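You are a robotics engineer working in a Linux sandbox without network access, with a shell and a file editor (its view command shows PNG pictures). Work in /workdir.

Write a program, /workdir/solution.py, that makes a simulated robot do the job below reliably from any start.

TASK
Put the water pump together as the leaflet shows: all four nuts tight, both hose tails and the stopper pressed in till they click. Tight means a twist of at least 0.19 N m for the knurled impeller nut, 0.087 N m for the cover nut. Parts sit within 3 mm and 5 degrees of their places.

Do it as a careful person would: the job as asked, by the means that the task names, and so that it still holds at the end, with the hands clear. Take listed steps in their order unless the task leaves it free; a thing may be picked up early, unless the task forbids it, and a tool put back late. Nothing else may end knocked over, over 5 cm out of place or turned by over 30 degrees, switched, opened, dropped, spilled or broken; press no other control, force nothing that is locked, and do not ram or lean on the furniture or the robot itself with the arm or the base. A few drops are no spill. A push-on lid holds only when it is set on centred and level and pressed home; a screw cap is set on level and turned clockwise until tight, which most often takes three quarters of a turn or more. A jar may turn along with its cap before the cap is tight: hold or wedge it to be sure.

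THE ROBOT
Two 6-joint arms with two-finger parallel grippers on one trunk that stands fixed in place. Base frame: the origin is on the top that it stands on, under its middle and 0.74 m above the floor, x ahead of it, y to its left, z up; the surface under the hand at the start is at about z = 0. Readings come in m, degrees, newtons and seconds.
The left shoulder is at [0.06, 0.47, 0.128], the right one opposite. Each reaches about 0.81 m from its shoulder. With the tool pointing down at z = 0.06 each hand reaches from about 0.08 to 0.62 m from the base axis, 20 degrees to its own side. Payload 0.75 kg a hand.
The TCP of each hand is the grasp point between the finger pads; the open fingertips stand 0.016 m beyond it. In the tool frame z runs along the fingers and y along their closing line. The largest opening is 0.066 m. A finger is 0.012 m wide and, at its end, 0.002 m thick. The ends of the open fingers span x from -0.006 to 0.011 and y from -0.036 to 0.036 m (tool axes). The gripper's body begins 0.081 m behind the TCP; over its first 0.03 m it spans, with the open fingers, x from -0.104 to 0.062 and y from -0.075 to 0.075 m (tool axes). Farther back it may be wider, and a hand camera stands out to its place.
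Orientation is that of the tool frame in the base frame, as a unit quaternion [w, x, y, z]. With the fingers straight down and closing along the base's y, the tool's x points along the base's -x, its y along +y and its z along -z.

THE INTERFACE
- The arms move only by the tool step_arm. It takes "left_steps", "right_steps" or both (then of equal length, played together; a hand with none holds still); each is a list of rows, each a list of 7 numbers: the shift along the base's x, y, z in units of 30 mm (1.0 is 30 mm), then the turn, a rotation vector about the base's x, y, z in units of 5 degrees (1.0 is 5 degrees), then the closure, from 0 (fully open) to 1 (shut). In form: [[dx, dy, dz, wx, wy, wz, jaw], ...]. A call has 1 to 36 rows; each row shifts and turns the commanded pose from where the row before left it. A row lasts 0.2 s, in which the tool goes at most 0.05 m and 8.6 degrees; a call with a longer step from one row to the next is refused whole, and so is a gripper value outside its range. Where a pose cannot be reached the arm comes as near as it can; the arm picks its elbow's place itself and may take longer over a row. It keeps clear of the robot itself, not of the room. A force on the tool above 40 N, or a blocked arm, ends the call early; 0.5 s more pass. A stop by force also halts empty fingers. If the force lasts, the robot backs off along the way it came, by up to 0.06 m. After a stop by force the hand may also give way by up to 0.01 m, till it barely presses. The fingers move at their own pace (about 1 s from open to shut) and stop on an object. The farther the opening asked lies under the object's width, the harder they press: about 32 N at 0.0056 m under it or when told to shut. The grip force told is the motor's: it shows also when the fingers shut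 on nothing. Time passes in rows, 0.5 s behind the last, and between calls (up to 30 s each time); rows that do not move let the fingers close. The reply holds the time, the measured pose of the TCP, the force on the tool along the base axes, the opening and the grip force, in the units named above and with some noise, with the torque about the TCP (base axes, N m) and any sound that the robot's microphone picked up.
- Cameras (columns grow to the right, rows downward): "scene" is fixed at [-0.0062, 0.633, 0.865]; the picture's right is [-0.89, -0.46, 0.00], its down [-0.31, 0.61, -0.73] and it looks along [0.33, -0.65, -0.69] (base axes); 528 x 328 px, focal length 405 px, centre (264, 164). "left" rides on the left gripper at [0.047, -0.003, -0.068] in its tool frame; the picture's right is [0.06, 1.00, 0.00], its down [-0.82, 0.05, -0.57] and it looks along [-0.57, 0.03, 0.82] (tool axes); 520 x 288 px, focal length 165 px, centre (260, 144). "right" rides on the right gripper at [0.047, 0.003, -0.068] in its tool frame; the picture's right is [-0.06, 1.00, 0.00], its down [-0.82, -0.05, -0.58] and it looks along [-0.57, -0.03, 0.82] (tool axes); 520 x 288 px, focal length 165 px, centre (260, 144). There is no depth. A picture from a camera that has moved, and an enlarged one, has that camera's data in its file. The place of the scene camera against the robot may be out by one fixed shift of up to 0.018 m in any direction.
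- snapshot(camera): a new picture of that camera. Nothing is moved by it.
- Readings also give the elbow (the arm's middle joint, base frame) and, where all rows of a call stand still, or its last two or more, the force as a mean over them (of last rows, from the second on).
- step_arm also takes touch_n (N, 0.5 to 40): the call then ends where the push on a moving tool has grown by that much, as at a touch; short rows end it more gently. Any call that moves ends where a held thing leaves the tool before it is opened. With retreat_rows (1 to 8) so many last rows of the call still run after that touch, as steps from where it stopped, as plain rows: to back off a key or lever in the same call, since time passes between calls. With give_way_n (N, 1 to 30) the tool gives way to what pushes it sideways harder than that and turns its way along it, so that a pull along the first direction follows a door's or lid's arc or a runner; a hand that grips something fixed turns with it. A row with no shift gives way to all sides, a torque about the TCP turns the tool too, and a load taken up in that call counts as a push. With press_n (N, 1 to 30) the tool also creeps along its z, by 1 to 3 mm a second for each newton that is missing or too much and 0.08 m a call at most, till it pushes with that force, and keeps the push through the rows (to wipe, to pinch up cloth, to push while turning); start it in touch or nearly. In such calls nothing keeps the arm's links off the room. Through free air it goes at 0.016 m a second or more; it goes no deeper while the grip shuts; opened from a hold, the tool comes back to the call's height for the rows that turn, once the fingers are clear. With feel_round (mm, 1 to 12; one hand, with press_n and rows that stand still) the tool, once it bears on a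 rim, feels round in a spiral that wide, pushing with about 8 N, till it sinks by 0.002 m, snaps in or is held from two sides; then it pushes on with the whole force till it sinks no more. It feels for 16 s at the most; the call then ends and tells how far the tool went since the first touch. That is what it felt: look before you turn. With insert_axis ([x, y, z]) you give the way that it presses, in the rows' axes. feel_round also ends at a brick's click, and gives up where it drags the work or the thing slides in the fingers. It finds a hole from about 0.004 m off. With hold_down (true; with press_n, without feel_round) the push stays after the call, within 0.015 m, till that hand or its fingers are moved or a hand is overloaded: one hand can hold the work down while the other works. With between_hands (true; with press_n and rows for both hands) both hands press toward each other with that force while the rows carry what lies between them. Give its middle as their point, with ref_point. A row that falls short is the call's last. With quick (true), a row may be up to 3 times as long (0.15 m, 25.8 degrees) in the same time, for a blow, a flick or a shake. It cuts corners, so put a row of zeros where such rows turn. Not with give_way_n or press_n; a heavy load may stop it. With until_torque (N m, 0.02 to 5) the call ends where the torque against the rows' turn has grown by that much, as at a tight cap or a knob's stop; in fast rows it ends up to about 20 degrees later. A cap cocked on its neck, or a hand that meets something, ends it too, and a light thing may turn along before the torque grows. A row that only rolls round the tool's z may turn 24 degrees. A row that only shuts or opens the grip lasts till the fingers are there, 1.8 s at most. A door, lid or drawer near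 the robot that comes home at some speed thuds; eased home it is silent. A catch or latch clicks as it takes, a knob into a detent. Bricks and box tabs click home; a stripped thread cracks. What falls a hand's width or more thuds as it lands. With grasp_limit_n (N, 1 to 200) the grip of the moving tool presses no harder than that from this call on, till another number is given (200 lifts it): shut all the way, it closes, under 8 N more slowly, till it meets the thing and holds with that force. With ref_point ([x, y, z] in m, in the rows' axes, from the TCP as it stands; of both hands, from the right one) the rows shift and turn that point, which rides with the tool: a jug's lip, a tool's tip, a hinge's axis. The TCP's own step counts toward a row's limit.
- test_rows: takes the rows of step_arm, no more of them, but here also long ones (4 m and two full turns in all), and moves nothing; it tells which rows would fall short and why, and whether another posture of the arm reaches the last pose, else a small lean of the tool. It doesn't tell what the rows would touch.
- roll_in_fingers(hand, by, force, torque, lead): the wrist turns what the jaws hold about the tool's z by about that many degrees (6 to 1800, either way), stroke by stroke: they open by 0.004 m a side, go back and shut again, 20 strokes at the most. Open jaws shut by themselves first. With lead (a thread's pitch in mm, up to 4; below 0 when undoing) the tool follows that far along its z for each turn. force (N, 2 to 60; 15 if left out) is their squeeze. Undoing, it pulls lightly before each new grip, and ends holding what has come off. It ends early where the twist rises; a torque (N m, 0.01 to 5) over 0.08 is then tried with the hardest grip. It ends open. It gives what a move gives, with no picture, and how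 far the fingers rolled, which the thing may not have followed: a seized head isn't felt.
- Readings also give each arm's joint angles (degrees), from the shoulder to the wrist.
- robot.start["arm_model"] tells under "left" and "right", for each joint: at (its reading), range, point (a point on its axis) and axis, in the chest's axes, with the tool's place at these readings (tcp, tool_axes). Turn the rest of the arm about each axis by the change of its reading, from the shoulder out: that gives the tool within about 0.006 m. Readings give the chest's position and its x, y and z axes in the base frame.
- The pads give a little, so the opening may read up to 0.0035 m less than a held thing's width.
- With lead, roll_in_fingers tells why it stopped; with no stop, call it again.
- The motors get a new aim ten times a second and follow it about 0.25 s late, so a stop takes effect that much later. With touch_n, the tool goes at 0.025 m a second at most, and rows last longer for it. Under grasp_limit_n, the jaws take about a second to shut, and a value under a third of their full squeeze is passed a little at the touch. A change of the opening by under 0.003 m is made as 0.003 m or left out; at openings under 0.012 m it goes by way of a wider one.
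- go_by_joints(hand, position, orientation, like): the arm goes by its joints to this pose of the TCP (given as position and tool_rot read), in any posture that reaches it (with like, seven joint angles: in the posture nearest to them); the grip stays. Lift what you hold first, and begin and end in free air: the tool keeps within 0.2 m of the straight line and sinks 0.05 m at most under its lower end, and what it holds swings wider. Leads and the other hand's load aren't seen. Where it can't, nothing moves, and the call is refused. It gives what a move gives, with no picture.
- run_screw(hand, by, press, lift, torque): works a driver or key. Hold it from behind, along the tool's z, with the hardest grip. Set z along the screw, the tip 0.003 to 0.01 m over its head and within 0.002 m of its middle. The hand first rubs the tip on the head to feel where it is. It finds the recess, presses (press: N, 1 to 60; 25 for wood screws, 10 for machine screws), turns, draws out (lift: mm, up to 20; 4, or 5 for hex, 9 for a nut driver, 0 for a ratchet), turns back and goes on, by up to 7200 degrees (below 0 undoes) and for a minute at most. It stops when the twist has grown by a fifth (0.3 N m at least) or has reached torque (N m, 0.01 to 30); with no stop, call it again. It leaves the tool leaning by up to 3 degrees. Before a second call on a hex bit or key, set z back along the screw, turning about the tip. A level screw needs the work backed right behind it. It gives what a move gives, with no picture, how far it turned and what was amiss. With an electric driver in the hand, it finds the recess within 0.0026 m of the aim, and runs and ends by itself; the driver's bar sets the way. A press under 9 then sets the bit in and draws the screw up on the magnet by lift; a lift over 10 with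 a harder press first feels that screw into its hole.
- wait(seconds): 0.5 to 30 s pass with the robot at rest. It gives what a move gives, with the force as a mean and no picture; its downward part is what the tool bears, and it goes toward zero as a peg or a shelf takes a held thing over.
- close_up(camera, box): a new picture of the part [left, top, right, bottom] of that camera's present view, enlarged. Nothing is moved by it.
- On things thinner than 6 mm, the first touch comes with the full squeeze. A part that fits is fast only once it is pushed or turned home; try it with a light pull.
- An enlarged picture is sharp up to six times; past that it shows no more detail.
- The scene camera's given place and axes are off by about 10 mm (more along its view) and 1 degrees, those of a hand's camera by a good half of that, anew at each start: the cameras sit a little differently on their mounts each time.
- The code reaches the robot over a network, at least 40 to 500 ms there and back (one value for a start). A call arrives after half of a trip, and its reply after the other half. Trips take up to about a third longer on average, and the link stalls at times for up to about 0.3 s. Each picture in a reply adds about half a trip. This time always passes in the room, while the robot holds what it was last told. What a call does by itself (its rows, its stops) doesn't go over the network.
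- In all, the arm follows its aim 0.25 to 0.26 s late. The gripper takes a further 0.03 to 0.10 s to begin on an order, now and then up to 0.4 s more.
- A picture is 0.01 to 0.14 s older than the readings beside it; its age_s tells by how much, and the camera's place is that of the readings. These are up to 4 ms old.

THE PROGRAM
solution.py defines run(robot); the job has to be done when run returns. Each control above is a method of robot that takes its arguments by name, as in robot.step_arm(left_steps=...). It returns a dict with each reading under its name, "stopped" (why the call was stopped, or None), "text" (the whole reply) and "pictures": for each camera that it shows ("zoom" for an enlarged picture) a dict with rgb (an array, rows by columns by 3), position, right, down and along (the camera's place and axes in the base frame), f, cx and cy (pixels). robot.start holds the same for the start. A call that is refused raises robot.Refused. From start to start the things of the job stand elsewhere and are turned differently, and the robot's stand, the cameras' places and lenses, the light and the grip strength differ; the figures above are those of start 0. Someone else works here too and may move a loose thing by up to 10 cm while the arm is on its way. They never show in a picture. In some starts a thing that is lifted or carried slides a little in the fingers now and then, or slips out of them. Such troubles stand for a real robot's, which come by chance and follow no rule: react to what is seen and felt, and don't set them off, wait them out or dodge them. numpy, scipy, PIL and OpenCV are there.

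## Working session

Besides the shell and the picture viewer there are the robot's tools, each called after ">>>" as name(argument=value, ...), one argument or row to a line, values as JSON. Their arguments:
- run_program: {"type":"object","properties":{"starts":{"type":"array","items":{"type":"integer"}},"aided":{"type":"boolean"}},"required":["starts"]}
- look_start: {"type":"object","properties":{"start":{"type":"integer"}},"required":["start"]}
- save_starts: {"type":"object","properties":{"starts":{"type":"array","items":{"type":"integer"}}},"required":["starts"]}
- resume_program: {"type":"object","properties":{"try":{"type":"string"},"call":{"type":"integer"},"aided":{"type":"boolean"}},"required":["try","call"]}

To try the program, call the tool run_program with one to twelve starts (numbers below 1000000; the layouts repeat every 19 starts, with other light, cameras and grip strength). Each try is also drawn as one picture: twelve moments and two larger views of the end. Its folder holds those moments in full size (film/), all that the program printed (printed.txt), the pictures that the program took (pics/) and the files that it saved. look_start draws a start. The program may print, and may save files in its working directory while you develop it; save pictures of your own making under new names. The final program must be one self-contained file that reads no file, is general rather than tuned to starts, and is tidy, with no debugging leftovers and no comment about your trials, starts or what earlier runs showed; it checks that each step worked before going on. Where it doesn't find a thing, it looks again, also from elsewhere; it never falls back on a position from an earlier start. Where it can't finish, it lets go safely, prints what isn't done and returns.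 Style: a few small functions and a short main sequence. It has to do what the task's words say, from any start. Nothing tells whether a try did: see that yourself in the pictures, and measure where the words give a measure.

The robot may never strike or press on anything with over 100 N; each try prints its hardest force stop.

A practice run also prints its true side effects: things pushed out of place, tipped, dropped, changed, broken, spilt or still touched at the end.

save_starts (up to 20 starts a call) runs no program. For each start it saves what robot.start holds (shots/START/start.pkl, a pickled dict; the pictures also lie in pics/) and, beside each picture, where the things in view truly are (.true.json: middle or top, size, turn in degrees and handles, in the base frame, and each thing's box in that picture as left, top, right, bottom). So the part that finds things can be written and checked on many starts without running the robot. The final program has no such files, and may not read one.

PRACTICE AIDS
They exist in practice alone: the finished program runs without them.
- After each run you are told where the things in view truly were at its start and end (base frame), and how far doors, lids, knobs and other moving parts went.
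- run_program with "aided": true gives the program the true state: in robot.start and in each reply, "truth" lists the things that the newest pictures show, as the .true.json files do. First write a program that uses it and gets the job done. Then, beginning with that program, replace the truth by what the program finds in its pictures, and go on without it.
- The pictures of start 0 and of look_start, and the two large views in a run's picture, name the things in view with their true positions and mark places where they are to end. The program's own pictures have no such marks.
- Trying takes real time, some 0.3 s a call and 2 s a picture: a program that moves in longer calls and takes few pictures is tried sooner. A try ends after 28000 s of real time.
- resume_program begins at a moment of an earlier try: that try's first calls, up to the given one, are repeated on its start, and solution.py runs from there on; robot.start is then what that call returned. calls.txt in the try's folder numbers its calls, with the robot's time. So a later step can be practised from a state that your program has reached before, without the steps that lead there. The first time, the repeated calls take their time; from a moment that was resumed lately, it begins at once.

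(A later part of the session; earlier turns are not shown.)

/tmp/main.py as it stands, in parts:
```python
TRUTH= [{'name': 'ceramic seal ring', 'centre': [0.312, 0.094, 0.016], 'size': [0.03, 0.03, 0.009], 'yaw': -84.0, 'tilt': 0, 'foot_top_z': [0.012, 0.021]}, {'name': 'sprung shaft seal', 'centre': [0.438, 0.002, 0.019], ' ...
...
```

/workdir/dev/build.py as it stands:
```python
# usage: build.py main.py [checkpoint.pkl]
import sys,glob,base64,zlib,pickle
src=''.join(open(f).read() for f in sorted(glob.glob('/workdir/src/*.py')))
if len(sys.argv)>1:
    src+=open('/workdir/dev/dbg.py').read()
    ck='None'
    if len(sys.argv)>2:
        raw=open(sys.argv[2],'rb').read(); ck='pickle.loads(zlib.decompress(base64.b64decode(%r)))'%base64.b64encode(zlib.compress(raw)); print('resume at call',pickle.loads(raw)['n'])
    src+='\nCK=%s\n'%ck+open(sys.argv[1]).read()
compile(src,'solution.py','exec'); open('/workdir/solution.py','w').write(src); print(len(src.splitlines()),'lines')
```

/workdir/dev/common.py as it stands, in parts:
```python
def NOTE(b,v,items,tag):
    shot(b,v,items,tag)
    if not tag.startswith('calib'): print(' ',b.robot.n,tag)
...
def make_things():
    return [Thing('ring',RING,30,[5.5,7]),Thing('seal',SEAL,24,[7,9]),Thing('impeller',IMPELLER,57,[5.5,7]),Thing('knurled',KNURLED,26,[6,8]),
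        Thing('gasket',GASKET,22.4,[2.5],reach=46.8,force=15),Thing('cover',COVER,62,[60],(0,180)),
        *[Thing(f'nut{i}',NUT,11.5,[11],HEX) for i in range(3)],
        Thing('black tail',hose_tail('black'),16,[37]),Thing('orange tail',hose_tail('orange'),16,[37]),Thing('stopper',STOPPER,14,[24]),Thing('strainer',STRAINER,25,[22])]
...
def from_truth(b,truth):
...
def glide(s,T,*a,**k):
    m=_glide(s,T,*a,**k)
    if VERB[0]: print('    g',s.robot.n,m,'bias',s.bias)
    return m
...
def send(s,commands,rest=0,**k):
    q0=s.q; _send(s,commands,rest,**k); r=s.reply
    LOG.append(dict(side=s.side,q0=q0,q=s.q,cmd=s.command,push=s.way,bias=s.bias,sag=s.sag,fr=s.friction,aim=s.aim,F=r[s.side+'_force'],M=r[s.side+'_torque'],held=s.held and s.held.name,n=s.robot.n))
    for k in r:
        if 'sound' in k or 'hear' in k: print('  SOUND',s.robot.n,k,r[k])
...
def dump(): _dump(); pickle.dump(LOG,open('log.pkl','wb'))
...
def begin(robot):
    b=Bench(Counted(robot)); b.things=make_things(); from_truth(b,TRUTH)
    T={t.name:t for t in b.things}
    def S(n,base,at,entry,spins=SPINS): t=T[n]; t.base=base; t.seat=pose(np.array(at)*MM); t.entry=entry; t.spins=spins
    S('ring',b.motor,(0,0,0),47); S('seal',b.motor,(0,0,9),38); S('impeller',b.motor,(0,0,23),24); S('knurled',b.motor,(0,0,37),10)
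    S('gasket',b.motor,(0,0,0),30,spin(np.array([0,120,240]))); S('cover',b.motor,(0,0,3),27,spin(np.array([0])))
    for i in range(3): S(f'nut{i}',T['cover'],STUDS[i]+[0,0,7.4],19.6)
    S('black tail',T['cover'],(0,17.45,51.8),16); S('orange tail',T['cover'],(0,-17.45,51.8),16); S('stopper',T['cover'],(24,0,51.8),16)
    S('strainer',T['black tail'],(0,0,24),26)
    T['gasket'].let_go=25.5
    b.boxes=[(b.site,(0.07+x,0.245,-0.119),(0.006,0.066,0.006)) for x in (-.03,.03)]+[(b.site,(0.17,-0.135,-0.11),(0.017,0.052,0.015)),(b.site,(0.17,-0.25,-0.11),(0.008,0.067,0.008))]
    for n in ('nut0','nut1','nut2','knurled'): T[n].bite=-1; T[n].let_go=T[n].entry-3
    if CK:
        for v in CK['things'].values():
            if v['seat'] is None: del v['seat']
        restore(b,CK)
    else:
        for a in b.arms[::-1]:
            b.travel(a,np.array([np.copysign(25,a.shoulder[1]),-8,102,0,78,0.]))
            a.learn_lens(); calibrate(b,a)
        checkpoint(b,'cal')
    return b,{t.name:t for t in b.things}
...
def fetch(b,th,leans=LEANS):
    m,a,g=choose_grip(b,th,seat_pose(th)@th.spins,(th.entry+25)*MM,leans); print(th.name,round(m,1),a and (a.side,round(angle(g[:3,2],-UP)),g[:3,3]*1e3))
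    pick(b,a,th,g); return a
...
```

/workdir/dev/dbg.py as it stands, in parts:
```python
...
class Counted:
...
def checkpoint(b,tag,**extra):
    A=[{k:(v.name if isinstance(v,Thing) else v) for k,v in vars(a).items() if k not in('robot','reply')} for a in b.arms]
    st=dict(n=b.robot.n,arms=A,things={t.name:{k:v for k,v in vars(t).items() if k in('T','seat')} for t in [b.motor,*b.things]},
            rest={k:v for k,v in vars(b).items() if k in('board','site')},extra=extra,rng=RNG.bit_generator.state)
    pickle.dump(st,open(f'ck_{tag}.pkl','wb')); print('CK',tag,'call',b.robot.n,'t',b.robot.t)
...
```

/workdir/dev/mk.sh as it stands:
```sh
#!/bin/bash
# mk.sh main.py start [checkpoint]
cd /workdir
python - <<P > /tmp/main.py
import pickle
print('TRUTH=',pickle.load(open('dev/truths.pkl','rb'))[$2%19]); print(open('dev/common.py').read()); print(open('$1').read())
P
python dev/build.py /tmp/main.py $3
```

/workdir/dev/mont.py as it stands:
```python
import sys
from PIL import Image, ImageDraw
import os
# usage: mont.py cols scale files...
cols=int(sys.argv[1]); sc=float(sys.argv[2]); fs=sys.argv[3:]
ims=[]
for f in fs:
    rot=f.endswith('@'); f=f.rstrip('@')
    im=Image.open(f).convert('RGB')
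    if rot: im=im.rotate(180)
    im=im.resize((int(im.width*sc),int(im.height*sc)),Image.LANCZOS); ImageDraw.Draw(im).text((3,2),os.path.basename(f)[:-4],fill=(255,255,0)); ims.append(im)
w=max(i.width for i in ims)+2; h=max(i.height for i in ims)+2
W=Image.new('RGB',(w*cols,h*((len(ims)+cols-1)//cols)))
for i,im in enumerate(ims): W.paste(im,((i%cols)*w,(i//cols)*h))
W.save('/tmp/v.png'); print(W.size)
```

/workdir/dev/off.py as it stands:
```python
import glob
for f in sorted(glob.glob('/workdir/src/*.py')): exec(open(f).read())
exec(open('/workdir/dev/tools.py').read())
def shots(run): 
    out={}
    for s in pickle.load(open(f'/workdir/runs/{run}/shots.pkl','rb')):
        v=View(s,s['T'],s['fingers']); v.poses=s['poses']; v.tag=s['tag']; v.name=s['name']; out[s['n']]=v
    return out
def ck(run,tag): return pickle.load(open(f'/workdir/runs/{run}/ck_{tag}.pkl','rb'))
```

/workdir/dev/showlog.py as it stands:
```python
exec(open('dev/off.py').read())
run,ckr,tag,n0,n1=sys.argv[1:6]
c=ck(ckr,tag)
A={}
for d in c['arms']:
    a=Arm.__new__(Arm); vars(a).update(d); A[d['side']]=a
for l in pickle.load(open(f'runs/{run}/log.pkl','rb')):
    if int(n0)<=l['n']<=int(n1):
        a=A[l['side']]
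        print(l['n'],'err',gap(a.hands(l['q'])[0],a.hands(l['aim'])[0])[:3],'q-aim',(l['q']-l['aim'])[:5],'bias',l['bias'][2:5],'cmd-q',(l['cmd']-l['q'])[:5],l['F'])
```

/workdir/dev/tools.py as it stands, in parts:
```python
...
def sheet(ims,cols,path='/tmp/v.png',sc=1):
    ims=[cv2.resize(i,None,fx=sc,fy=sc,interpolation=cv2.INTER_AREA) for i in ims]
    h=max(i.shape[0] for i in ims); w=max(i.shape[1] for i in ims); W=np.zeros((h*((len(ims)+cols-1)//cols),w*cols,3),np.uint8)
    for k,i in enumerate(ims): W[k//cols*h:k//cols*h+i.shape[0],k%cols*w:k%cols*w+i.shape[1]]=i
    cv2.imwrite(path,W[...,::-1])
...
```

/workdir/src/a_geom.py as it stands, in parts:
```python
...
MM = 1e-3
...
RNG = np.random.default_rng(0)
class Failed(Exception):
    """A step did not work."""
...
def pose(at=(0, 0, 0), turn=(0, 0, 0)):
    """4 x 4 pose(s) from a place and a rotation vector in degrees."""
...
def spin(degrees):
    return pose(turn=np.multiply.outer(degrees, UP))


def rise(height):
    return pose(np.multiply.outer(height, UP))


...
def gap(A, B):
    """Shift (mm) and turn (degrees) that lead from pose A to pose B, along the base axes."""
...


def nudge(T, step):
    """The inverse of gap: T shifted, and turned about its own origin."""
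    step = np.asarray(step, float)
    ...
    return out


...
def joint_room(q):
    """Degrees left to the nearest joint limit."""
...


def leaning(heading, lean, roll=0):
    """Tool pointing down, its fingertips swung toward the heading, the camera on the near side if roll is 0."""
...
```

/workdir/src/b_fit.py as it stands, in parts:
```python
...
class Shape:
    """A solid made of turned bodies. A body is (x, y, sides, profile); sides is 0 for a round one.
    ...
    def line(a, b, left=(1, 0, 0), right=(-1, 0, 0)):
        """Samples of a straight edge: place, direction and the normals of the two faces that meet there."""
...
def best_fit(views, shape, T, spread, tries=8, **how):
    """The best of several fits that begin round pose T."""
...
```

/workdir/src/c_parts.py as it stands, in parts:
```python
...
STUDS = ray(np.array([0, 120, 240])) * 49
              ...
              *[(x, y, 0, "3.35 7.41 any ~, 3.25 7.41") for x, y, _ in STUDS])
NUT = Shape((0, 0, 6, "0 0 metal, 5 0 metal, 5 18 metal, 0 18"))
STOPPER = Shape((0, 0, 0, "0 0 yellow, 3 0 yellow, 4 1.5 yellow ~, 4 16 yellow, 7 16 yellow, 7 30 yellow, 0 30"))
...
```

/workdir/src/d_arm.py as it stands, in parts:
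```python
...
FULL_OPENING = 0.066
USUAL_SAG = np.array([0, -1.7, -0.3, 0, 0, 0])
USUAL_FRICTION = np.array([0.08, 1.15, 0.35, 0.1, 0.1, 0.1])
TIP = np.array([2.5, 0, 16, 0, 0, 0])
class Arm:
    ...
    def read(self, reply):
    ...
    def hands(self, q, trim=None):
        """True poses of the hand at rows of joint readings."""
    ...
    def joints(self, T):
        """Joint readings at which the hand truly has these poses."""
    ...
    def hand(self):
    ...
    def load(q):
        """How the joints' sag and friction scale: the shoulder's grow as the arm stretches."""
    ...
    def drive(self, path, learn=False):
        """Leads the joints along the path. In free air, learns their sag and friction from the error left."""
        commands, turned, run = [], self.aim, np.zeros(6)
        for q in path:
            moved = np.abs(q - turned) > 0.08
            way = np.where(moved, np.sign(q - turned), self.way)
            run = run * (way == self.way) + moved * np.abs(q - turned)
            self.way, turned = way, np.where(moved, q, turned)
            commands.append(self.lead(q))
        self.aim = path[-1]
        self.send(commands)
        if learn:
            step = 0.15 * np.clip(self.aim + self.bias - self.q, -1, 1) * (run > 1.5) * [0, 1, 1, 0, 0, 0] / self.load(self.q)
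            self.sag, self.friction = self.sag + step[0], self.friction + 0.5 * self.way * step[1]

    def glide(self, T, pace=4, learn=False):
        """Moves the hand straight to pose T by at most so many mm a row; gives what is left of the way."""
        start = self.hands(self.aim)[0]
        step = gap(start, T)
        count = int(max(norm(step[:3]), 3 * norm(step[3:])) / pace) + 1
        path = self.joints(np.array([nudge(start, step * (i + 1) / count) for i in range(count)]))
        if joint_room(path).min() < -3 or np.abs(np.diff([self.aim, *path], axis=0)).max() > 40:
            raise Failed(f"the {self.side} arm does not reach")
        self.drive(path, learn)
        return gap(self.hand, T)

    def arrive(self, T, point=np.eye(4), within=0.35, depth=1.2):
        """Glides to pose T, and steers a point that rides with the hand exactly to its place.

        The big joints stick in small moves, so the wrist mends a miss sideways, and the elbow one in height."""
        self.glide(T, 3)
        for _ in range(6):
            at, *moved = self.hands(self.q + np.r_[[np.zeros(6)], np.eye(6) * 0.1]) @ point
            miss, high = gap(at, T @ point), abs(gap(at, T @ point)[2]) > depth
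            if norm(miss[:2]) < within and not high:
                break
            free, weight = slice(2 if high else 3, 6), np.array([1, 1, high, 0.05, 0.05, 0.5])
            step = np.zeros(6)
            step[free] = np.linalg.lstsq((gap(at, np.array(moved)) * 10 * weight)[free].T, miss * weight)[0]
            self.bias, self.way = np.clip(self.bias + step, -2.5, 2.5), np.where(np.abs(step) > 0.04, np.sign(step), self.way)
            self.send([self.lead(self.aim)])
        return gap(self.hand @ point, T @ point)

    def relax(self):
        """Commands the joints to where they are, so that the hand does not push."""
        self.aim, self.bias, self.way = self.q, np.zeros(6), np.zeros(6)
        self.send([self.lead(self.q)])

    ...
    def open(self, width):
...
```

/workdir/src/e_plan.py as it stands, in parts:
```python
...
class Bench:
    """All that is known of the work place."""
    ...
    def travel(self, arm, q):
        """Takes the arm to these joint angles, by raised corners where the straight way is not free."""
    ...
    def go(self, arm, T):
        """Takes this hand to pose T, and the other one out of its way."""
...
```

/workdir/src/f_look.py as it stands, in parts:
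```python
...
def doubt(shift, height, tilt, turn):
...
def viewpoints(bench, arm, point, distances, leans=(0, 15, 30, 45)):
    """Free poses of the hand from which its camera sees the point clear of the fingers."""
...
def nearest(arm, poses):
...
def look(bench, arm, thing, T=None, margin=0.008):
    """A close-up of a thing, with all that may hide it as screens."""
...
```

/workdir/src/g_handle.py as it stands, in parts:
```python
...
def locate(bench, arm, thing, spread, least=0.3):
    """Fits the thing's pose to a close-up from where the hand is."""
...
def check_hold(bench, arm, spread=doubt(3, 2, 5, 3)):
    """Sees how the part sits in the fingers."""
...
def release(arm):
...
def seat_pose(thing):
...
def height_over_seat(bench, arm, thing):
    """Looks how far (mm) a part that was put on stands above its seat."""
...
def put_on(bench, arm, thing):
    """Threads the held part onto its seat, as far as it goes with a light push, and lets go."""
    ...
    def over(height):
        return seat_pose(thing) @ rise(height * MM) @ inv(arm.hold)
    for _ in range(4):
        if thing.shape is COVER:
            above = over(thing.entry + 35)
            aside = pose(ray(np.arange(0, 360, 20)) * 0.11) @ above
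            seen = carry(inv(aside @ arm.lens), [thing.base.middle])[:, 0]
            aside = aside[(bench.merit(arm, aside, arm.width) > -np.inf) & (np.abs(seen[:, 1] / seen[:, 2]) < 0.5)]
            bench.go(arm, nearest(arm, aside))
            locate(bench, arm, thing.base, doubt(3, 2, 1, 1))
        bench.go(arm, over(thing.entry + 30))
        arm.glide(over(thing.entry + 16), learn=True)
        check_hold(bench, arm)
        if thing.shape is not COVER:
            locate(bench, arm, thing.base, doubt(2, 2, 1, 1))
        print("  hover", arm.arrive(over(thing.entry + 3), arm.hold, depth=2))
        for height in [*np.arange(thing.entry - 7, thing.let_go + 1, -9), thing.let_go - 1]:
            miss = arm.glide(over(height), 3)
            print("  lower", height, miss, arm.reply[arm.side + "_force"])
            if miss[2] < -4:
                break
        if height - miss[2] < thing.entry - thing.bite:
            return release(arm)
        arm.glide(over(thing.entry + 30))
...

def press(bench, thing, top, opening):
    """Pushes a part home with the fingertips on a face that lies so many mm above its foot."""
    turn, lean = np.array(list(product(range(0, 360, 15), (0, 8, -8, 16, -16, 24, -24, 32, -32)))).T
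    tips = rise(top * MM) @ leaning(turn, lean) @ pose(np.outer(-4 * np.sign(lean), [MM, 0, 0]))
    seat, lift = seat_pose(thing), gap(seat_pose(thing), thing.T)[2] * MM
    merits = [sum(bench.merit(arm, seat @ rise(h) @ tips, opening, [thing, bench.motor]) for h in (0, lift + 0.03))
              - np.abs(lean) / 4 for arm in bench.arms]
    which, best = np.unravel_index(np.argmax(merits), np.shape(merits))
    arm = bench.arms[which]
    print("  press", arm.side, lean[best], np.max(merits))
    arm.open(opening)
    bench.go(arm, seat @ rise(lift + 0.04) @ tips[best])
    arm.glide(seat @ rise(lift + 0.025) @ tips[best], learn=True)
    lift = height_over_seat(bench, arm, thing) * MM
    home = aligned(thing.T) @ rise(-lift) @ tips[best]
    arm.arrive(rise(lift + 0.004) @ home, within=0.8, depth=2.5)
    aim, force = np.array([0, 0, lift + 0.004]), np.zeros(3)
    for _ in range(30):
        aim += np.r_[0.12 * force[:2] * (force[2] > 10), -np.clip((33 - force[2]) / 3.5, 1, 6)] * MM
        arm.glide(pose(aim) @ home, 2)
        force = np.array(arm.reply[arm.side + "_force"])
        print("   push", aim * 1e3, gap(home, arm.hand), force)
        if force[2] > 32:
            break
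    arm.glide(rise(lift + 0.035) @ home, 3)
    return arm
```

View /tmp/v.png

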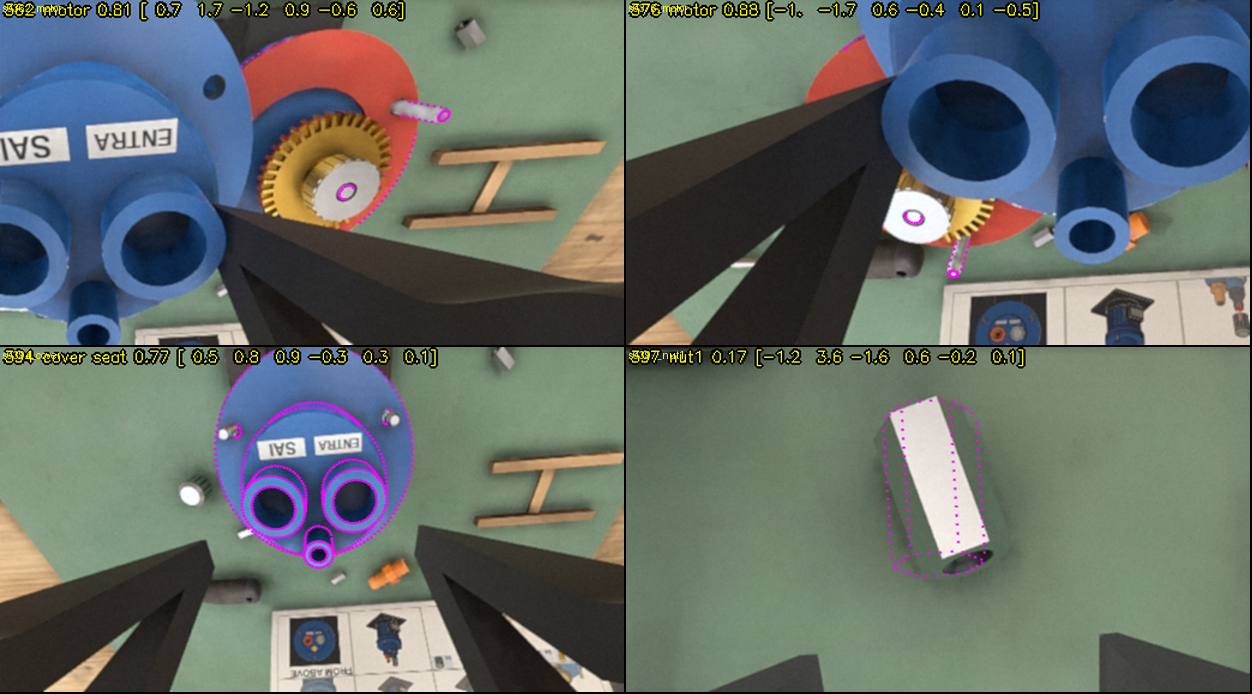

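```bash
cd /workdir && python - <<'E'
exec(open('dev/off.py').read())
S=shots('033_start0'); v=S[397]; print(v.f)
t=v.tone; gx=cv2.Sobel(t,-1,1,0,ksize=1)/2; gy=cv2.Sobel(t,-1,0,1,ksize=1)/2
g=np.sqrt((gx**2+gy**2).sum(2)); print(np.percentile(g,[50,90,99]))
t2=cv2.GaussianBlur(t,(0,0),1.5); g2=np.sqrt(((cv2.Sobel(t2,-1,1,0,ksize=1)/2)**2+(cv2.Sobel(t2,-1,0,1,ksize=1)/2)**2).sum(2)); print(np.percentile(g2,[50,90,99]))
c=lambda im: cv2.resize(im[20:220,170:360],None,fx=2.4,fy=2.4,interpolation=cv2.INTER_CUBIC)
G=lambda g,s: np.repeat(np.clip(g*s,0,255).astype(np.uint8)[...,None],3,2)
sheet([c(v.rgb),c(G(g,40)),c(G(g2,70))],3)
E
```

```text
873.2
[ 0.9   1.89 24.89]
[ 0.44  1.47 19.64]
```

View /tmp/v.png

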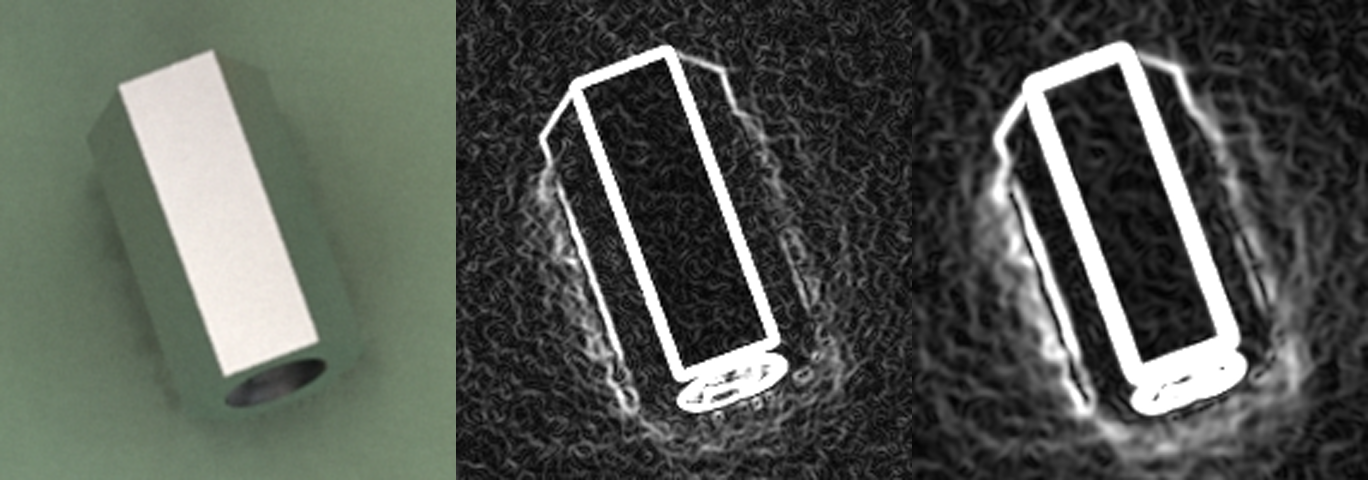

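```bash
cd /workdir && python - <<'E'
s=open('src/d_arm.py').read()
a=s.index('    def arrive(self'); b=s.index('    def relax(self')
s=s[:a]+'''    def arrive(self, T, point=np.eye(4), within=0.5, depth=1.5):
        """Glides to pose T, till a point that rides with the hand is in its place. Gives the miss that is left.

        The joints stick and slip in small moves, so a miss is mended by a new run-up. The shoulder and the pan may
        not move at all; half of their error is left to the other joints."""
        back = gap(T, self.hands(self.aim)[0])[:3]
        for tries in range(6):
            self.glide(T, 3)
            at, *moved = self.hands(self.q + np.r_[[np.zeros(6)], np.eye(6) * 0.1]) @ point
            miss, weight = gap(at, T @ point), np.array([1, 1, 1, 0.05, 0.05, 0.5])
            if tries == 5 or (norm(miss[:2]) < within + 0.08 * tries and abs(miss[2]) < depth + 0.2 * tries):
                return miss
            outer = np.linalg.lstsq((gap(at, np.array(moved[2:])) * 10 * weight).T, miss * weight)[0]
            self.bias = np.clip(self.bias + 0.4 * (self.aim - self.q + np.r_[0, 0, outer]), -1.5, 1.5)
            self.glide(pose(back / norm(back) * 0.014) @ T, 5)

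'''+s[b:]
s=s.replace('''            step = 0.15 * np.clip(self.aim + self.bias - self.q, -1, 1) * (run > 1.5) * [0, 1, 1, 0, 0, 0] / self.load(self.q)
            self.sag, self.friction = self.sag + step[0], self.friction + 0.5 * self.way * step[1]
''','''            step = 0.15 * np.clip(self.aim + self.bias - self.q, -1, 1) * (run > 1) * [0, 1, 1, 0, 0, 0] / self.load(self.q)
            self.sag, self.friction = self.sag + step[0], self.friction + 0.5 * self.way * step[1]
''')
s=s.replace("USUAL_FRICTION = np.array([0.08, 1.15, 0.35, 0.1, 0.1, 0.1])","USUAL_FRICTION = np.array([0.08, 1.15, 0.4, 0.1, 0.15, 0.1])").replace("USUAL_SAG = np.array([0, -1.7, -0.3, 0, 0, 0])","USUAL_SAG = np.array([0, -1.7, -0.5, 0, 0, 0])")
open('src/d_arm.py','w').write(s)
s=open('src/c_parts.py').read()
s=s.replace('''NUT = Shape((0, 0, 6, "0 0 metal, 5 0 metal, 5 18 metal, 0 18"))''','''NUT = Shape((0, 0, 6, "0 0 metal, 5 0 metal, 5 18 metal, 0 18"), (0, 0, 0, "3.15 -0.01 any, 3.2 -0.01 ~"),
            (0, 0, 0, "3.2 18.01 any ~, 3.15 18.01"))''')
open('src/c_parts.py','w').write(s)
s=open('src/g_handle.py').read()
s=s.replace("doubt(3, 2, 1, 1))","doubt(3, 0.3, 0.15, 1))").replace("locate(bench, arm, thing.base, doubt(2, 2, 1, 1))","locate(bench, arm, thing.base, doubt(2, 0.7, 0.3, 1))")
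open('src/g_handle.py','w').write(s)
E
cat >> dev/common.py <<'E'
def refind(b,a,th):
    a.open(0.066); P=viewpoints(b,a,th.middle,[0.14],leans=(0,15,30)); b.go(a,nearest(a,P))
    v=look(b,a,th,margin=0.012); F=[]
    for dy in range(-45,46,15):
      for roll in (0,20,40):
        T=nudge(th.T@pose(th.shape.middle),[0,0,0,0,0,dy])@spin(roll)@pose(-th.shape.middle)
        F.append(best_fit([v],th.shape,T,doubt(4,2,5,10),tries=4,reaches=(24,16,10,6,4,3)))
    T,s=max(F,key=lambda f:f[1]); NOTE(b,v,[(th.shape,T)],f'{th.name} refind {s:.2f} {gap(th.T,T)}'); th.T=T
E
cat > dev/m8.py <<'E'
def main(b,T):
    T['nut1'].seat=pose((STUDS[2]+[0,0,7.4])*MM)
    th=T['nut1']; refind(b,b.arms[1],th); a=fetch(b,th); checkpoint(b,'npick'); put_on(b,a,th); a.glide(rise(0.03)@a.hand,5); height_over_seat(b,a,th); checkpoint(b,'nput')
E
dev/mk.sh dev/m8.py 0 runs/033_start0/ck_cover.pkl
```

```text
resume at call 394
1005 lines
```

>>> resume_program(
  try="033_start0",
  call=394,
)

```text
start 0: the program ran to its end; ended at 653 s after 34 calls; force stops 0; side effects: none; picture: runs/034_start0/film.png
truly, at the start (base frame, m): ceramic seal ring middle [0.312, 0.094, 0.016], turned -84.0 degrees; sprung shaft seal middle [0.438, 0.002, 0.019], turned -85.0 degrees; brass impeller middle [0.202, 0.141, 0.019], turned 12.0 degrees; pump gasket middle [0.4, 0.095, 0.026], turned -90.0 degrees; pump cover middle [0.364, -0.424, 0.046], turned -46.0 degrees; inlet strainer middle [0.369, -0.277, 0.028], turned 25.0 degrees; knurled impeller nut middle [0.48, -0.179, 0.018], turned 180.0 degrees; cover nut middle [0.282, 0.016, 0.017], turned -177.0 degrees; cover nut middle [0.422, -0.238, 0.017], turned -177.0 degrees; cover nut middle [0.495, -0.133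, 0.017], turned -176.0 degrees; black hose tail middle [0.17, -0.347, 0.014], turned 62.0 degrees; orange hose tail middle [0.491, -0.069, 0.026], turned 33.0 degrees; priming stopper middle [0.203, -0.145, 0.019], turned 133.0 degrees; pump motor middle [0.33, -0.15, 0.098], turned -90.0 degrees; pump work board middle [0.475, -0.15, 0.006], turned -90.0 degrees; nut driver middle [0.5, -0.35, 0.027], turned -90.0 degrees
truly, at the end (base frame, m): pump gasket middle [0.33, -0.151, 0.139], turned -90.0 degrees; pump cover middle [0.331, -0.149, 0.174], turned -90.0 degrees; cover nut middle [0.282, 0.016, 0.017], turned -174.0 degrees; cover nut middle [0.3, -0.178, 0.153], turned 96.0 degrees; black hose tail middle [0.17, -0.347, 0.014], turned 62.0 degrees; orange hose tail middle [0.491, -0.069, 0.026], turned 34.0 degrees; priming stopper middle [0.203, -0.145, 0.019], turned 133.0 degrees; pump motor middle [0.33, -0.15, 0.098], turned -90.0 degrees; pump work board middle [0.475, -0.15, 0.006], turned -90.0 degrees; nut driver middle [0.5, -0.35, 0.027], turned -90.0 degrees; gasket rest middle [0.4, 0.095, 0.018], turned -90.0 degrees; pump leaflet middle [0.644, -0.02, 0.145], turned -90.0 degrees
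  397 nut1 refind 0.59 [-3.   1.9  0.7 -0.6  1.4 16.9]
nut1 -5.8 ('right', 55, array([ 0.,  0., 11.]))
  400 nut1 0.65 [ 0.5  0.   0.7  0.6 -1.2 -0.4]
  402 nut1 0.71 [-0.2  0.2 -0.2  0.3 -0.1  0. ]
  at [-0.   0.6  0.5 -0.2  0.3 -0.1]
  shut 0.0102 32.3 [ 0.8  0.2  1.7 -0.3 -0.1 -0.1]
  408 nut1 0.71 [-1.   0.4  0.1  5.3  2.1  0.4]
CK npick call 408 t 620.0
  411 nut1 0.81 [ 0.  -1.2  1.2  0.9  0.3  0.3]
  412 cover 0.79 [ 0.5 -0.1  0.1  0.1  0.2  0.2]
  hover [-0.8 -0.4  0.4  0.1  0.5 -0.3]
  lower 15.600000000000001 [-1.2 -1.5 -3.8 -0.5  0.8  0.1] [2.2, -2.4, 9.0]
  428 nut1 seat 0.18 [-0.6 -0.1 -0.9 -0.3  0.1  0. ]
Traceback (most recent call last):
  File "solution.py", line 976, in run
    try: main(*begin(robot))
         ~~~~^^^^^^^^^^^^^^^
  File "solution.py", line 1004, in main
    th=T['nut1']; refind(b,b.arms[1],th); a=fetch(b,th); checkpoint(b,'npick'); put_on(b,a,th); a.glide(rise(0.03)@a.hand,5); height_over_seat(b,a,th); checkpoint(b,'nput')
                                                                                                                              ~~~~~~~~~~~~~~~~^^^^^^^^
  File "solution.py", line 808, in height_over_seat
    raise Failed(f"the {thing.name} is not on the pump")
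<run_path>.Failed: the nut1 is not on the pump
```

```bash
cd /workdir; python dev/showlog.py 034_start0 034_start0 npick 409 427; cd runs/034_start0; python ../../dev/mont.py 3 0.9 s0402* s0408* s0411* s0412* s0428*
```

```text
409 err [ 0.05  1.93 -0.96] q-aim [-0.31 -0.19 -0.19 -0.55  0.47] bias [0. 0. 0.] cmd-q [ 0.39  0.16  0.03  0.65 -0.57] [1.6, -0.9, 4.6]
410 err [-0.08  2.01  0.52] q-aim [-0.31 -0.05 -0.09 -0.6   0.35] bias [0. 0. 0.] cmd-q [ 0.39  0.06 -0.03  0.7  -0.45] [1.0, -1.1, 3.9]
413 err [0.32 1.67 1.17] q-aim [-0.2  -0.05  0.05 -0.51  0.18] bias [0. 0. 0.] cmd-q [ 0.28  0.06 -0.15  0.61 -0.28] [1.7, -0.7, 4.2]
414 err [ 0.61 -0.14  0.56] q-aim [ 0.12 -0.33  0.62  0.63 -0.62] bias [ 0.15  0.78 -0.14] cmd-q [-0.12 -1.06 -1.49  0.05  0.57] [0.3, 1.3, -5.6]
415 err [0.65 1.22 0.31] q-aim [-0.28 -0.25  0.59  0.63  0.  ] bias [ 0.15  0.78 -0.14] cmd-q [ 0.44  0.28 -0.54  0.25 -0.25] [1.2, 0.1, 4.1]
416 err [-0.48 -0.51  0.62] q-aim [-0.06  0.05  0.48  1.   -0.31] bias [ 0.09  1.   -0.25] cmd-q [ 0.17 -1.34 -1.4  -0.1   0.16] [-1.0, 0.4, -6.5]
417 err [-1.41 -0.59 -0.18] q-aim [ 0.01  0.07  0.09  0.54 -0.35] bias [ 0.09  1.   -0.25] cmd-q [ 0.26  0.07 -0.11  0.56 -0.01] [1.8, -1.7, 4.6]
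418 err [ 0.21 -0.66  0.05] q-aim [ 0.24 -0.08 -0.01 -0.13 -0.31] bias [-0.05  0.47  0.06] cmd-q [-0.14 -1.24 -1.06  0.5   0.47] [-0.2, 1.3, -6.2]
419 err [ 0.49 -0.92  1.6 ] q-aim [0.15 0.3  0.04 0.15 0.  ] bias [-0.05  0.47  0.06] cmd-q [ 0.12 -0.19 -0.19  0.41 -0.04] [2.2, -1.8, 4.6]
420 err [-0.2  -0.15 -0.03] q-aim [ 0.05  0.1  -0.23 -0.3   0.07] bias [-0.43 -0.21  0.22] cmd-q [-0.01 -1.54 -1.22 -0.02  0.25] [-0.6, 0.6, -5.0]
421 err [ 0.95  0.83 -0.8 ] q-aim [-0.01 -0.38  0.1  -0.3  -0.02] bias [-0.43 -0.21  0.22] cmd-q [ 0.21  0.36 -0.63  0.19  0.15] [1.9, 0.3, 4.4]
422 err [ 0.45 -0.75  0.47] q-aim [ 0.15 -0.11  0.4   0.57 -0.4 ] bias [-0.22  0.41  0.01] cmd-q [-0.1  -1.18 -1.63 -0.26  0.52] [0.3, 1.7, -5.6]
423 err [-0.71 -0.4   0.41] q-aim [ 0.06  0.18 -0.17 -0.11 -0.06] bias [-0.22  0.41  0.01] cmd-q [ 0.15 -0.04 -0.15  0.63 -0.02] [2.1, -0.3, 4.7]
424 err [-1.16 -1.54 -3.81] q-aim [ 0.18 -0.33 -0.14  0.53 -0.34] bias [-0.22  0.41  0.01] cmd-q [ 0.03  0.47 -0.18 -0.02  0.25] [2.2, -2.4, 9.0]
425 err [ 0.13 -0.14 -0.03] q-aim [-0.09  0.12  0.02  0.24  0.24] bias [0. 0. 0.] cmd-q [ 0.09 -0.83 -0.58 -0.24 -0.24] [2.3, 1.7, 2.2]
426 err [-0.16  0.56  1.57] q-aim [ 0.03  0.03  0.08 -0.27 -0.24] bias [0. 0. 0.] cmd-q [-0.03 -0.73 -0.64  0.27  0.24] [3.3, -0.3, -1.1]
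427 err [-0.5   0.64  2.97] q-aim [-0.18  0.22  0.48  0.49 -0.21] bias [0. 0. 0.] cmd-q [ 0.18 -1.63 -1.49 -0.59  0.31] [-0.2, -0.4, -6.3]
(1410, 522)
```

View /tmp/v.png

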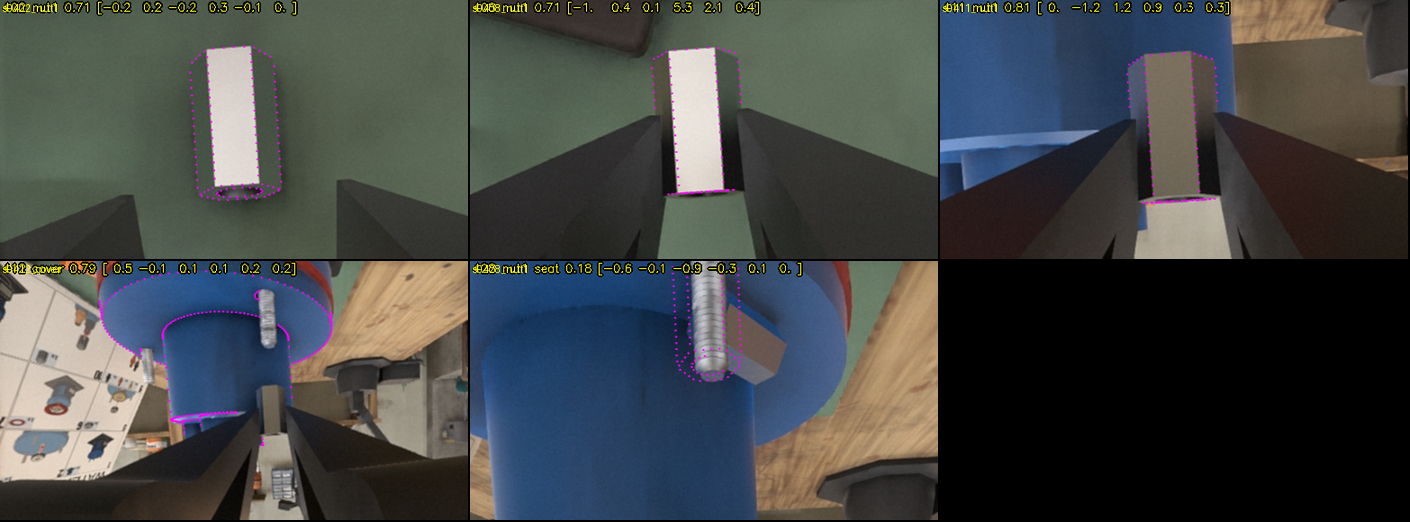

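```bash
cd /workdir && cat > dev/m9.py <<'E'
def run(robot):
  try:
    b=Bench(Counted(robot)); b.things=make_things(); from_truth(b,TRUTH)
    a=b.arms[1]; E=np.eye(6); R=[]
    b.travel(a,np.array([-25,-8,102,0,78,0.]))
    for T in (pose([0.25,-0.3,0.2])@leaning(20,0,0), pose([0.42,-0.25,0.2])@leaning(70,50,180-30)):
      b.go(a,rise(0.03)@T); a.glide(T,3); a.relax(); print('pose',a.q)
      for j in (0,2,3,4):
        for size,rows in ((1.3,1),(2.5,1),(2.5,3)):
            c0=a.command.copy(); out=[]
            for i in range(8):
                d=RNG.uniform(-.3,.3); c=c0+E[j]*d
                a.send([c0-E[j]*size]*2+[c0-E[j]*size+(c-c0+E[j]*size)*(k+1)/rows for k in range(rows)])
                out.append(np.r_[d,a.q,a.hand[:3,3]*1e3,np.array(a.reply['right_joint angles'])[[0,1,3,4,5,6]]])
            out=np.array(out); J=gap(a.hand,a.hands(a.q+E[j])[0])[:3]; u=J/norm(J); p=out[:,7:10]-out[:,:1]*J; p-=p.mean(0)
            print(j,size,rows,'off',(c0[j]+out[:,0]-out[:,1+j]).mean().round(2),'along',p@u,'sd',(p@u).std().round(2),'other',norm(p-np.outer(p@u,u),axis=1).std().round(2))
            a.relax()
      for i in range(4):
        a.glide(rise(0.02)@T); a.glide(T,3); a.relax(); q0=a.q.copy(); h0=a.hand; c0=a.command.copy(); out=[]
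        for k in (1,2,3):
            a.send([a.command+E[1]*(0.9 if k==1 else 0.25)]*1+[a.command+E[1]*(1.6 if k==1 else .5)])
            arc=a.hands(q0+E[1]*(a.q[1]-q0[1]))[0]; out.append(np.r_[gap(h0,a.hand)[2],gap(arc,a.hand)[:2]])
        print('sink',*out); a.relax()
  except Exception: print(traceback.format_exc()[-700:])
  dump()
E
sed -i 's/np.array(\[-25,-8,102,0,78,0.\])/np.array([np.copysign(25,a.shoulder[1]),-8,102,0,78,0.])/' dev/m9.py; dev/mk.sh dev/m9.py 0
```

```text
1027 lines
```

>>> run_program(
  starts=[0],
)

```text
start 0: the program ran to its end; ended at 386 s after 282 calls; force stops 0; side effects: none; picture: runs/035_start0/film.png
truly, at the start (base frame, m): ceramic seal ring middle [0.312, 0.094, 0.016], turned -84.0 degrees; sprung shaft seal middle [0.438, 0.002, 0.019], turned -85.0 degrees; brass impeller middle [0.202, 0.141, 0.019], turned 12.0 degrees; pump gasket middle [0.4, 0.095, 0.026], turned -90.0 degrees; pump cover middle [0.364, -0.424, 0.046], turned -46.0 degrees; inlet strainer middle [0.369, -0.277, 0.028], turned 25.0 degrees; knurled impeller nut middle [0.48, -0.179, 0.018], turned 180.0 degrees; cover nut middle [0.282, 0.016, 0.017], turned -177.0 degrees; cover nut middle [0.422, -0.238, 0.017], turned -177.0 degrees; cover nut middle [0.495, -0.133, 0.017], turned -176.0 degrees; black hose tail middle [0.17, -0.347, 0.014], turned 62.0 degrees; orange hose tail middle [0.491, -0.069, 0.026], turned 33.0 degrees; priming stopper middle [0.203, -0.145, 0.019], turned 133.0 degrees; pump motor middle [0.33, -0.15, 0.098], turned -90.0 degrees; pump work board middle [0.475, -0.15, 0.006], turned -90.0 degrees; nut driver middle [0.5, -0.35, 0.027], turned -90.0 degrees
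truly, at the end (base frame, m): ceramic seal ring middle [0.312, 0.094, 0.016], turned -84.0 degrees; sprung shaft seal middle [0.438, 0.002, 0.019], turned -85.0 degrees; brass impeller middle [0.202, 0.141, 0.019], turned 12.0 degrees; pump gasket middle [0.4, 0.095, 0.026], turned -90.0 degrees; pump cover middle [0.364, -0.424, 0.046], turned -46.0 degrees; inlet strainer middle [0.369, -0.277, 0.028], turned 25.0 degrees; knurled impeller nut middle [0.48, -0.179, 0.018], turned 180.0 degrees; cover nut middle [0.282, 0.016, 0.017], turned -177.0 degrees; cover nut middle [0.422, -0.238, 0.017], turned -177.0 degrees; cover nut middle [0.495, -0.133, 0.017], turned -176.0 degrees; black hose tail middle [0.17, -0.347, 0.014], turned 62.0 degrees; orange hose tail middle [0.491, -0.069, 0.026], turned 33.0 degrees; priming stopper middle [0.203, -0.145, 0.019], turned 133.0 degrees; pump motor middle [0.33, -0.15, 0.098], turned -90.0 degrees; nut driver middle [0.5, -0.35, 0.027], turned -90.0 degrees; pump work board middle [0.475, -0.15, 0.006], turned -90.0 degrees
23 along [-0.3  1.1 -0.1 -0.3 -0.4  1.1 -0.7 -0.4] sd 0.66 other 0.02
0 2.5 1 off 0.3 along [-0.3  0.9  1.   0.5 -1.5  0.4 -0.2 -1. ] sd 0.84 other 0.13
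0 2.5 3 off 0.2 along [ 1.  -0.4  0.3 -1.4  0.5 -0.4  0.6 -0.4] sd 0.72 other 0.09
2 1.3 1 off -0.17 along [-1.5 -1.3  0.8  1.   0.9  0.5 -0.2 -0.2] sd 0.91 other 0.15
2 2.5 1 off 0.12 along [-0.7  0.7 -1.1  0.  -0.6  0.3  0.4  1.1] sd 0.69 other 0.09
2 2.5 3 off 0.02 along [ 0.5  0.4  0.  -0.8  1.  -0.7 -0.8  0.4] sd 0.65 other 0.22
3 1.3 1 off 0.33 along [ 0.5  0.5 -0.  -0.4 -0.5  0.4 -0.1 -0.4] sd 0.4 other 0.14
3 2.5 1 off 0.27 along [ 0.6 -0.2  0.2 -0.2 -0.3  0.   0.2 -0.2] sd 0.29 other 0.07
3 2.5 3 off 0.23 along [-0.7  0.2 -0.4 -0.5 -0.7  1.3  0.2  0.7] sd 0.68 other 0.08
4 1.3 1 off 0.34 along [ 0.3  0.2  0.7  0.9 -1.  -1.2 -0.1  0.2] sd 0.68 other 0.1
4 2.5 1 off 0.37 along [ 0.  -0.1  0.2 -0.3  0.5  0.3 -0.1 -0.4] sd 0.29 other 0.15
4 2.5 3 off 0.18 along [ 0.6 -0.6  0.3  0.3 -0.7 -0.3  0.6 -0.2] sd 0.5 other 0.12
sink [-2.6  0.1  0.3] [-5.7  0.2 -0.1] [-8.3  0.1  0.1]
sink [-3.3  0.1 -0.4] [-6.2 -0.1 -0.3] [-8.6 -0.1 -0.2]
sink [-2.8  0.2  0.2] [-6.1 -0.   0.1] [-7.4  0.4  0.1]
sink [-3.1 -0.   0. ] [-5.8 -0.1 -0.1] [-9.1 -0.4 -0.5]
pose [ 11.2   5.  103.9  53.6  54.4  64.3]
0 1.3 1 off 0.6 along [-0.5  0.  -0.   0.2 -0.2 -0.3  0.5  0.3] sd 0.3 other 0.66
0 2.5 1 off 0.67 along [-0.2  0.4 -0.  -0.6 -1.8  1.5 -0.2  0.9] sd 0.93 other 0.46
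0 2.5 3 off 0.64 along [ 0.5 -0.9 -0.2  0.5  0.3  0.  -0.3 -0.1] sd 0.45 other 0.17
2 1.3 1 off -0.34 along [ 0.3  1.4 -0.8 -0.8 -0.7  1.3 -1.   0.2] sd 0.9 other 0.28
2 2.5 1 off -0.32 along [-0.6 -2.1 -0.1  0.8  2.1 -0.5  0.6 -0.3] sd 1.13 other 0.16
2 2.5 3 off -0.25 along [-0.2 -1.  -1.2  0.3  0.3 -0.1  0.5  1.4] sd 0.79 other 0.12
3 1.3 1 off 0.26 along [ 0.5 -0.2 -0.3 -0.4  0.5  0.2  0.1 -0.3] sd 0.33 other 0.13
3 2.5 1 off 0.29 along [ 0.5  0.3 -0.6  0.2  0.3 -0.1 -0.8  0. ] sd 0.42 other 0.1
3 2.5 3 off 0.2 along [ 0.3 -0.1 -0.7 -0.2 -0.  -0.1  0.8  0. ] sd 0.4 other 0.21
4 1.3 1 off 0.03 along [-0.1  0.6  0.4 -0.2 -0.6  0.1 -0.6  0.4] sd 0.42 other 0.06
4 2.5 1 off 0.03 along [ 0.8 -0.3 -0.1  0.1 -0.3 -0.5 -0.4  0.7] sd 0.46 other 0.08
4 2.5 3 off 0.21 along [ 0.7 -0.5  0.9 -0.9 -0.9  1.2  0.2 -0.6] sd 0.8 other 0.06
sink [-6.7 -0.  -0.6] [-8.6  0.2 -0.8] [-13.5  -0.7  -0.5]
sink [-5.8  0.  -0.1] [-9.7 -0.1 -0.2] [-13.3  -0.2  -0.2]
sink [-5.4  0.7 -0.7] [-10.3   0.2  -0.5] [-12.2   0.2  -0.6]
sink [-5.6  0.1 -0.1] [-8.6 -0.   0.3] [-11.9   0.6  -0.4]
```

```bash
cd /workdir && python - <<'E'
s=open('src/d_arm.py').read()
a=s.index('    def glide(self'); b=s.index('    def relax(self')
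s=s[:a]+'''    def line(self, start, end, pace):
        """The joint path that takes the hand straight from one pose to another by at most so many mm a row."""
        step = gap(start, end)
        count = int(max(norm(step[:3]), 3 * norm(step[3:])) / pace) + 1
        path = self.joints(np.array([nudge(start, step * (i + 1) / count) for i in range(count)]))
        if joint_room(path).min() < -3 or np.abs(np.diff([*self.joints(start), *path], axis=0)).max() > 40:
            raise Failed(f"the {self.side} arm does not reach")
        return list(path)

    def glide(self, T, pace=4, learn=False):
        """Moves the hand straight to pose T; gives what is left of the way."""
        self.drive(self.line(self.hands(self.aim)[0], T, pace), learn)
        return gap(self.hand, T)

    def rates(self, point):
        """How a point that rides with the hand moves for a degree of each joint."""
        at, *moved = self.hands(self.q + np.r_[[np.zeros(6)], np.eye(6) * 0.1]) @ point
        return gap(at, np.array(moved)) * 10

    def arrive(self, T, point=np.eye(4), within=1.0, depth=1.0):
        """Glides to pose T, till a point that rides with the hand is in its place. Gives the miss that is left.

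        The joints stick and slip in small moves, so a miss is mended by a new run-up. The shoulder and the pan may
        not move at all; half of their error is left to the other joints."""
        back, weight = gap(T, self.hands(self.aim)[0])[:3], np.array([1, 1, 1, 0.05, 0.05, 0.5])
        back = pose(back / norm(back) * 0.012) @ T
        self.glide(T, 3)
        for tries in range(24):
            miss, rates = gap(self.hand @ point, T @ point), self.rates(point)
            aside = norm((miss - rates[1] * miss[2] / rates[1, 2])[:2])
            if aside < within + 0.025 * tries and abs(miss[2]) < depth + 0.08 * tries:
                break
            outer = np.linalg.lstsq((rates[2:] * weight).T, miss * weight)[0]
            self.bias = np.clip(self.bias + (self.aim - self.q + np.r_[0, 0, outer]) / min(2.5 + tries, 6), -1.5, 1.5)
            self.drive(self.line(T, back, 6) + self.line(back, T, 3))
        print("   hops", tries, aside)
        return gap(self.hand @ point, T @ point)

    def sink(self, depth):
        """Lowers the hand by so many mm with the shoulder alone, so that no other joint slips."""
        step = np.eye(6)[1] * depth / -self.rates(np.eye(4))[1, 2]
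        self.drive(self.aim + np.outer([0.25, 0.5, 0.75, 1], step))

'''+s[b:]
open('src/d_arm.py','w').write(s)
s=open('src/g_handle.py').read()
a=s.index('        print("  hover"'); b=s.index('def press(')
s=s[:a]+'''        slope = arm.rates(arm.hold)[1, :3]
        print("  hover", arm.arrive(pose(slope / slope[2] * 0.004) @ over(thing.entry), arm.hold, 0.3, 1.8))
        arm.relax()
        for push in (height() - thing.entry + 4, 3):
            arm.sink(push)
            print("  sink", gap(seat_pose(thing), arm.hand @ arm.hold), arm.reply[arm.side + "_force"])
            if height() < thing.entry - 2.5 or arm.reply[arm.side + "_force"][2] > 9:
                break
        check_hold(bench, arm, doubt(1, 1, 3, 2))
        off = gap(seat_pose(thing), thing.T)
        print("  in", off)
        if off[2] < thing.entry - thing.bite:
            for level in [*np.arange(thing.entry - 10, thing.let_go + 1, -9), thing.let_go - 1]:
                if level < height() - 3:
                    miss = arm.glide(over(level), 3)
                    print("  lower", level, miss, arm.reply[arm.side + "_force"])
                    if miss[2] < -4:
                        break
            return release(arm)
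        arm.glide(over(thing.entry + 30))
    raise Failed(f"the {thing.name} does not go on")


'''+s[b:]
s=s.replace('''        return seat_pose(thing) @ rise(height * MM) @ inv(arm.hold)
''','''        return seat_pose(thing) @ rise(height * MM) @ inv(arm.hold)

    def height():
        return gap(seat_pose(thing), arm.hand @ arm.hold)[2]
''')
open('src/g_handle.py','w').write(s)
s=open('dev/common.py').read()
s=s.replace("T[n].bite=-1; T[n].let_go=T[n].entry-3","T[n].bite=0.7; T[n].let_go=T[n].entry-2")
open('dev/common.py','w').write(s)
E
cat > dev/m8.py <<'E'
def main(b,T):
    th=T['nut1']; a=b.arms[1]; put_on(b,a,th); a.glide(rise(0.03)@a.hand,5); th.entry+=4; height_over_seat(b,a,th); checkpoint(b,'nput')
E
dev/mk.sh dev/m8.py 0 runs/034_start0/ck_npick.pkl
```

```text
resume at call 408
1034 lines
```

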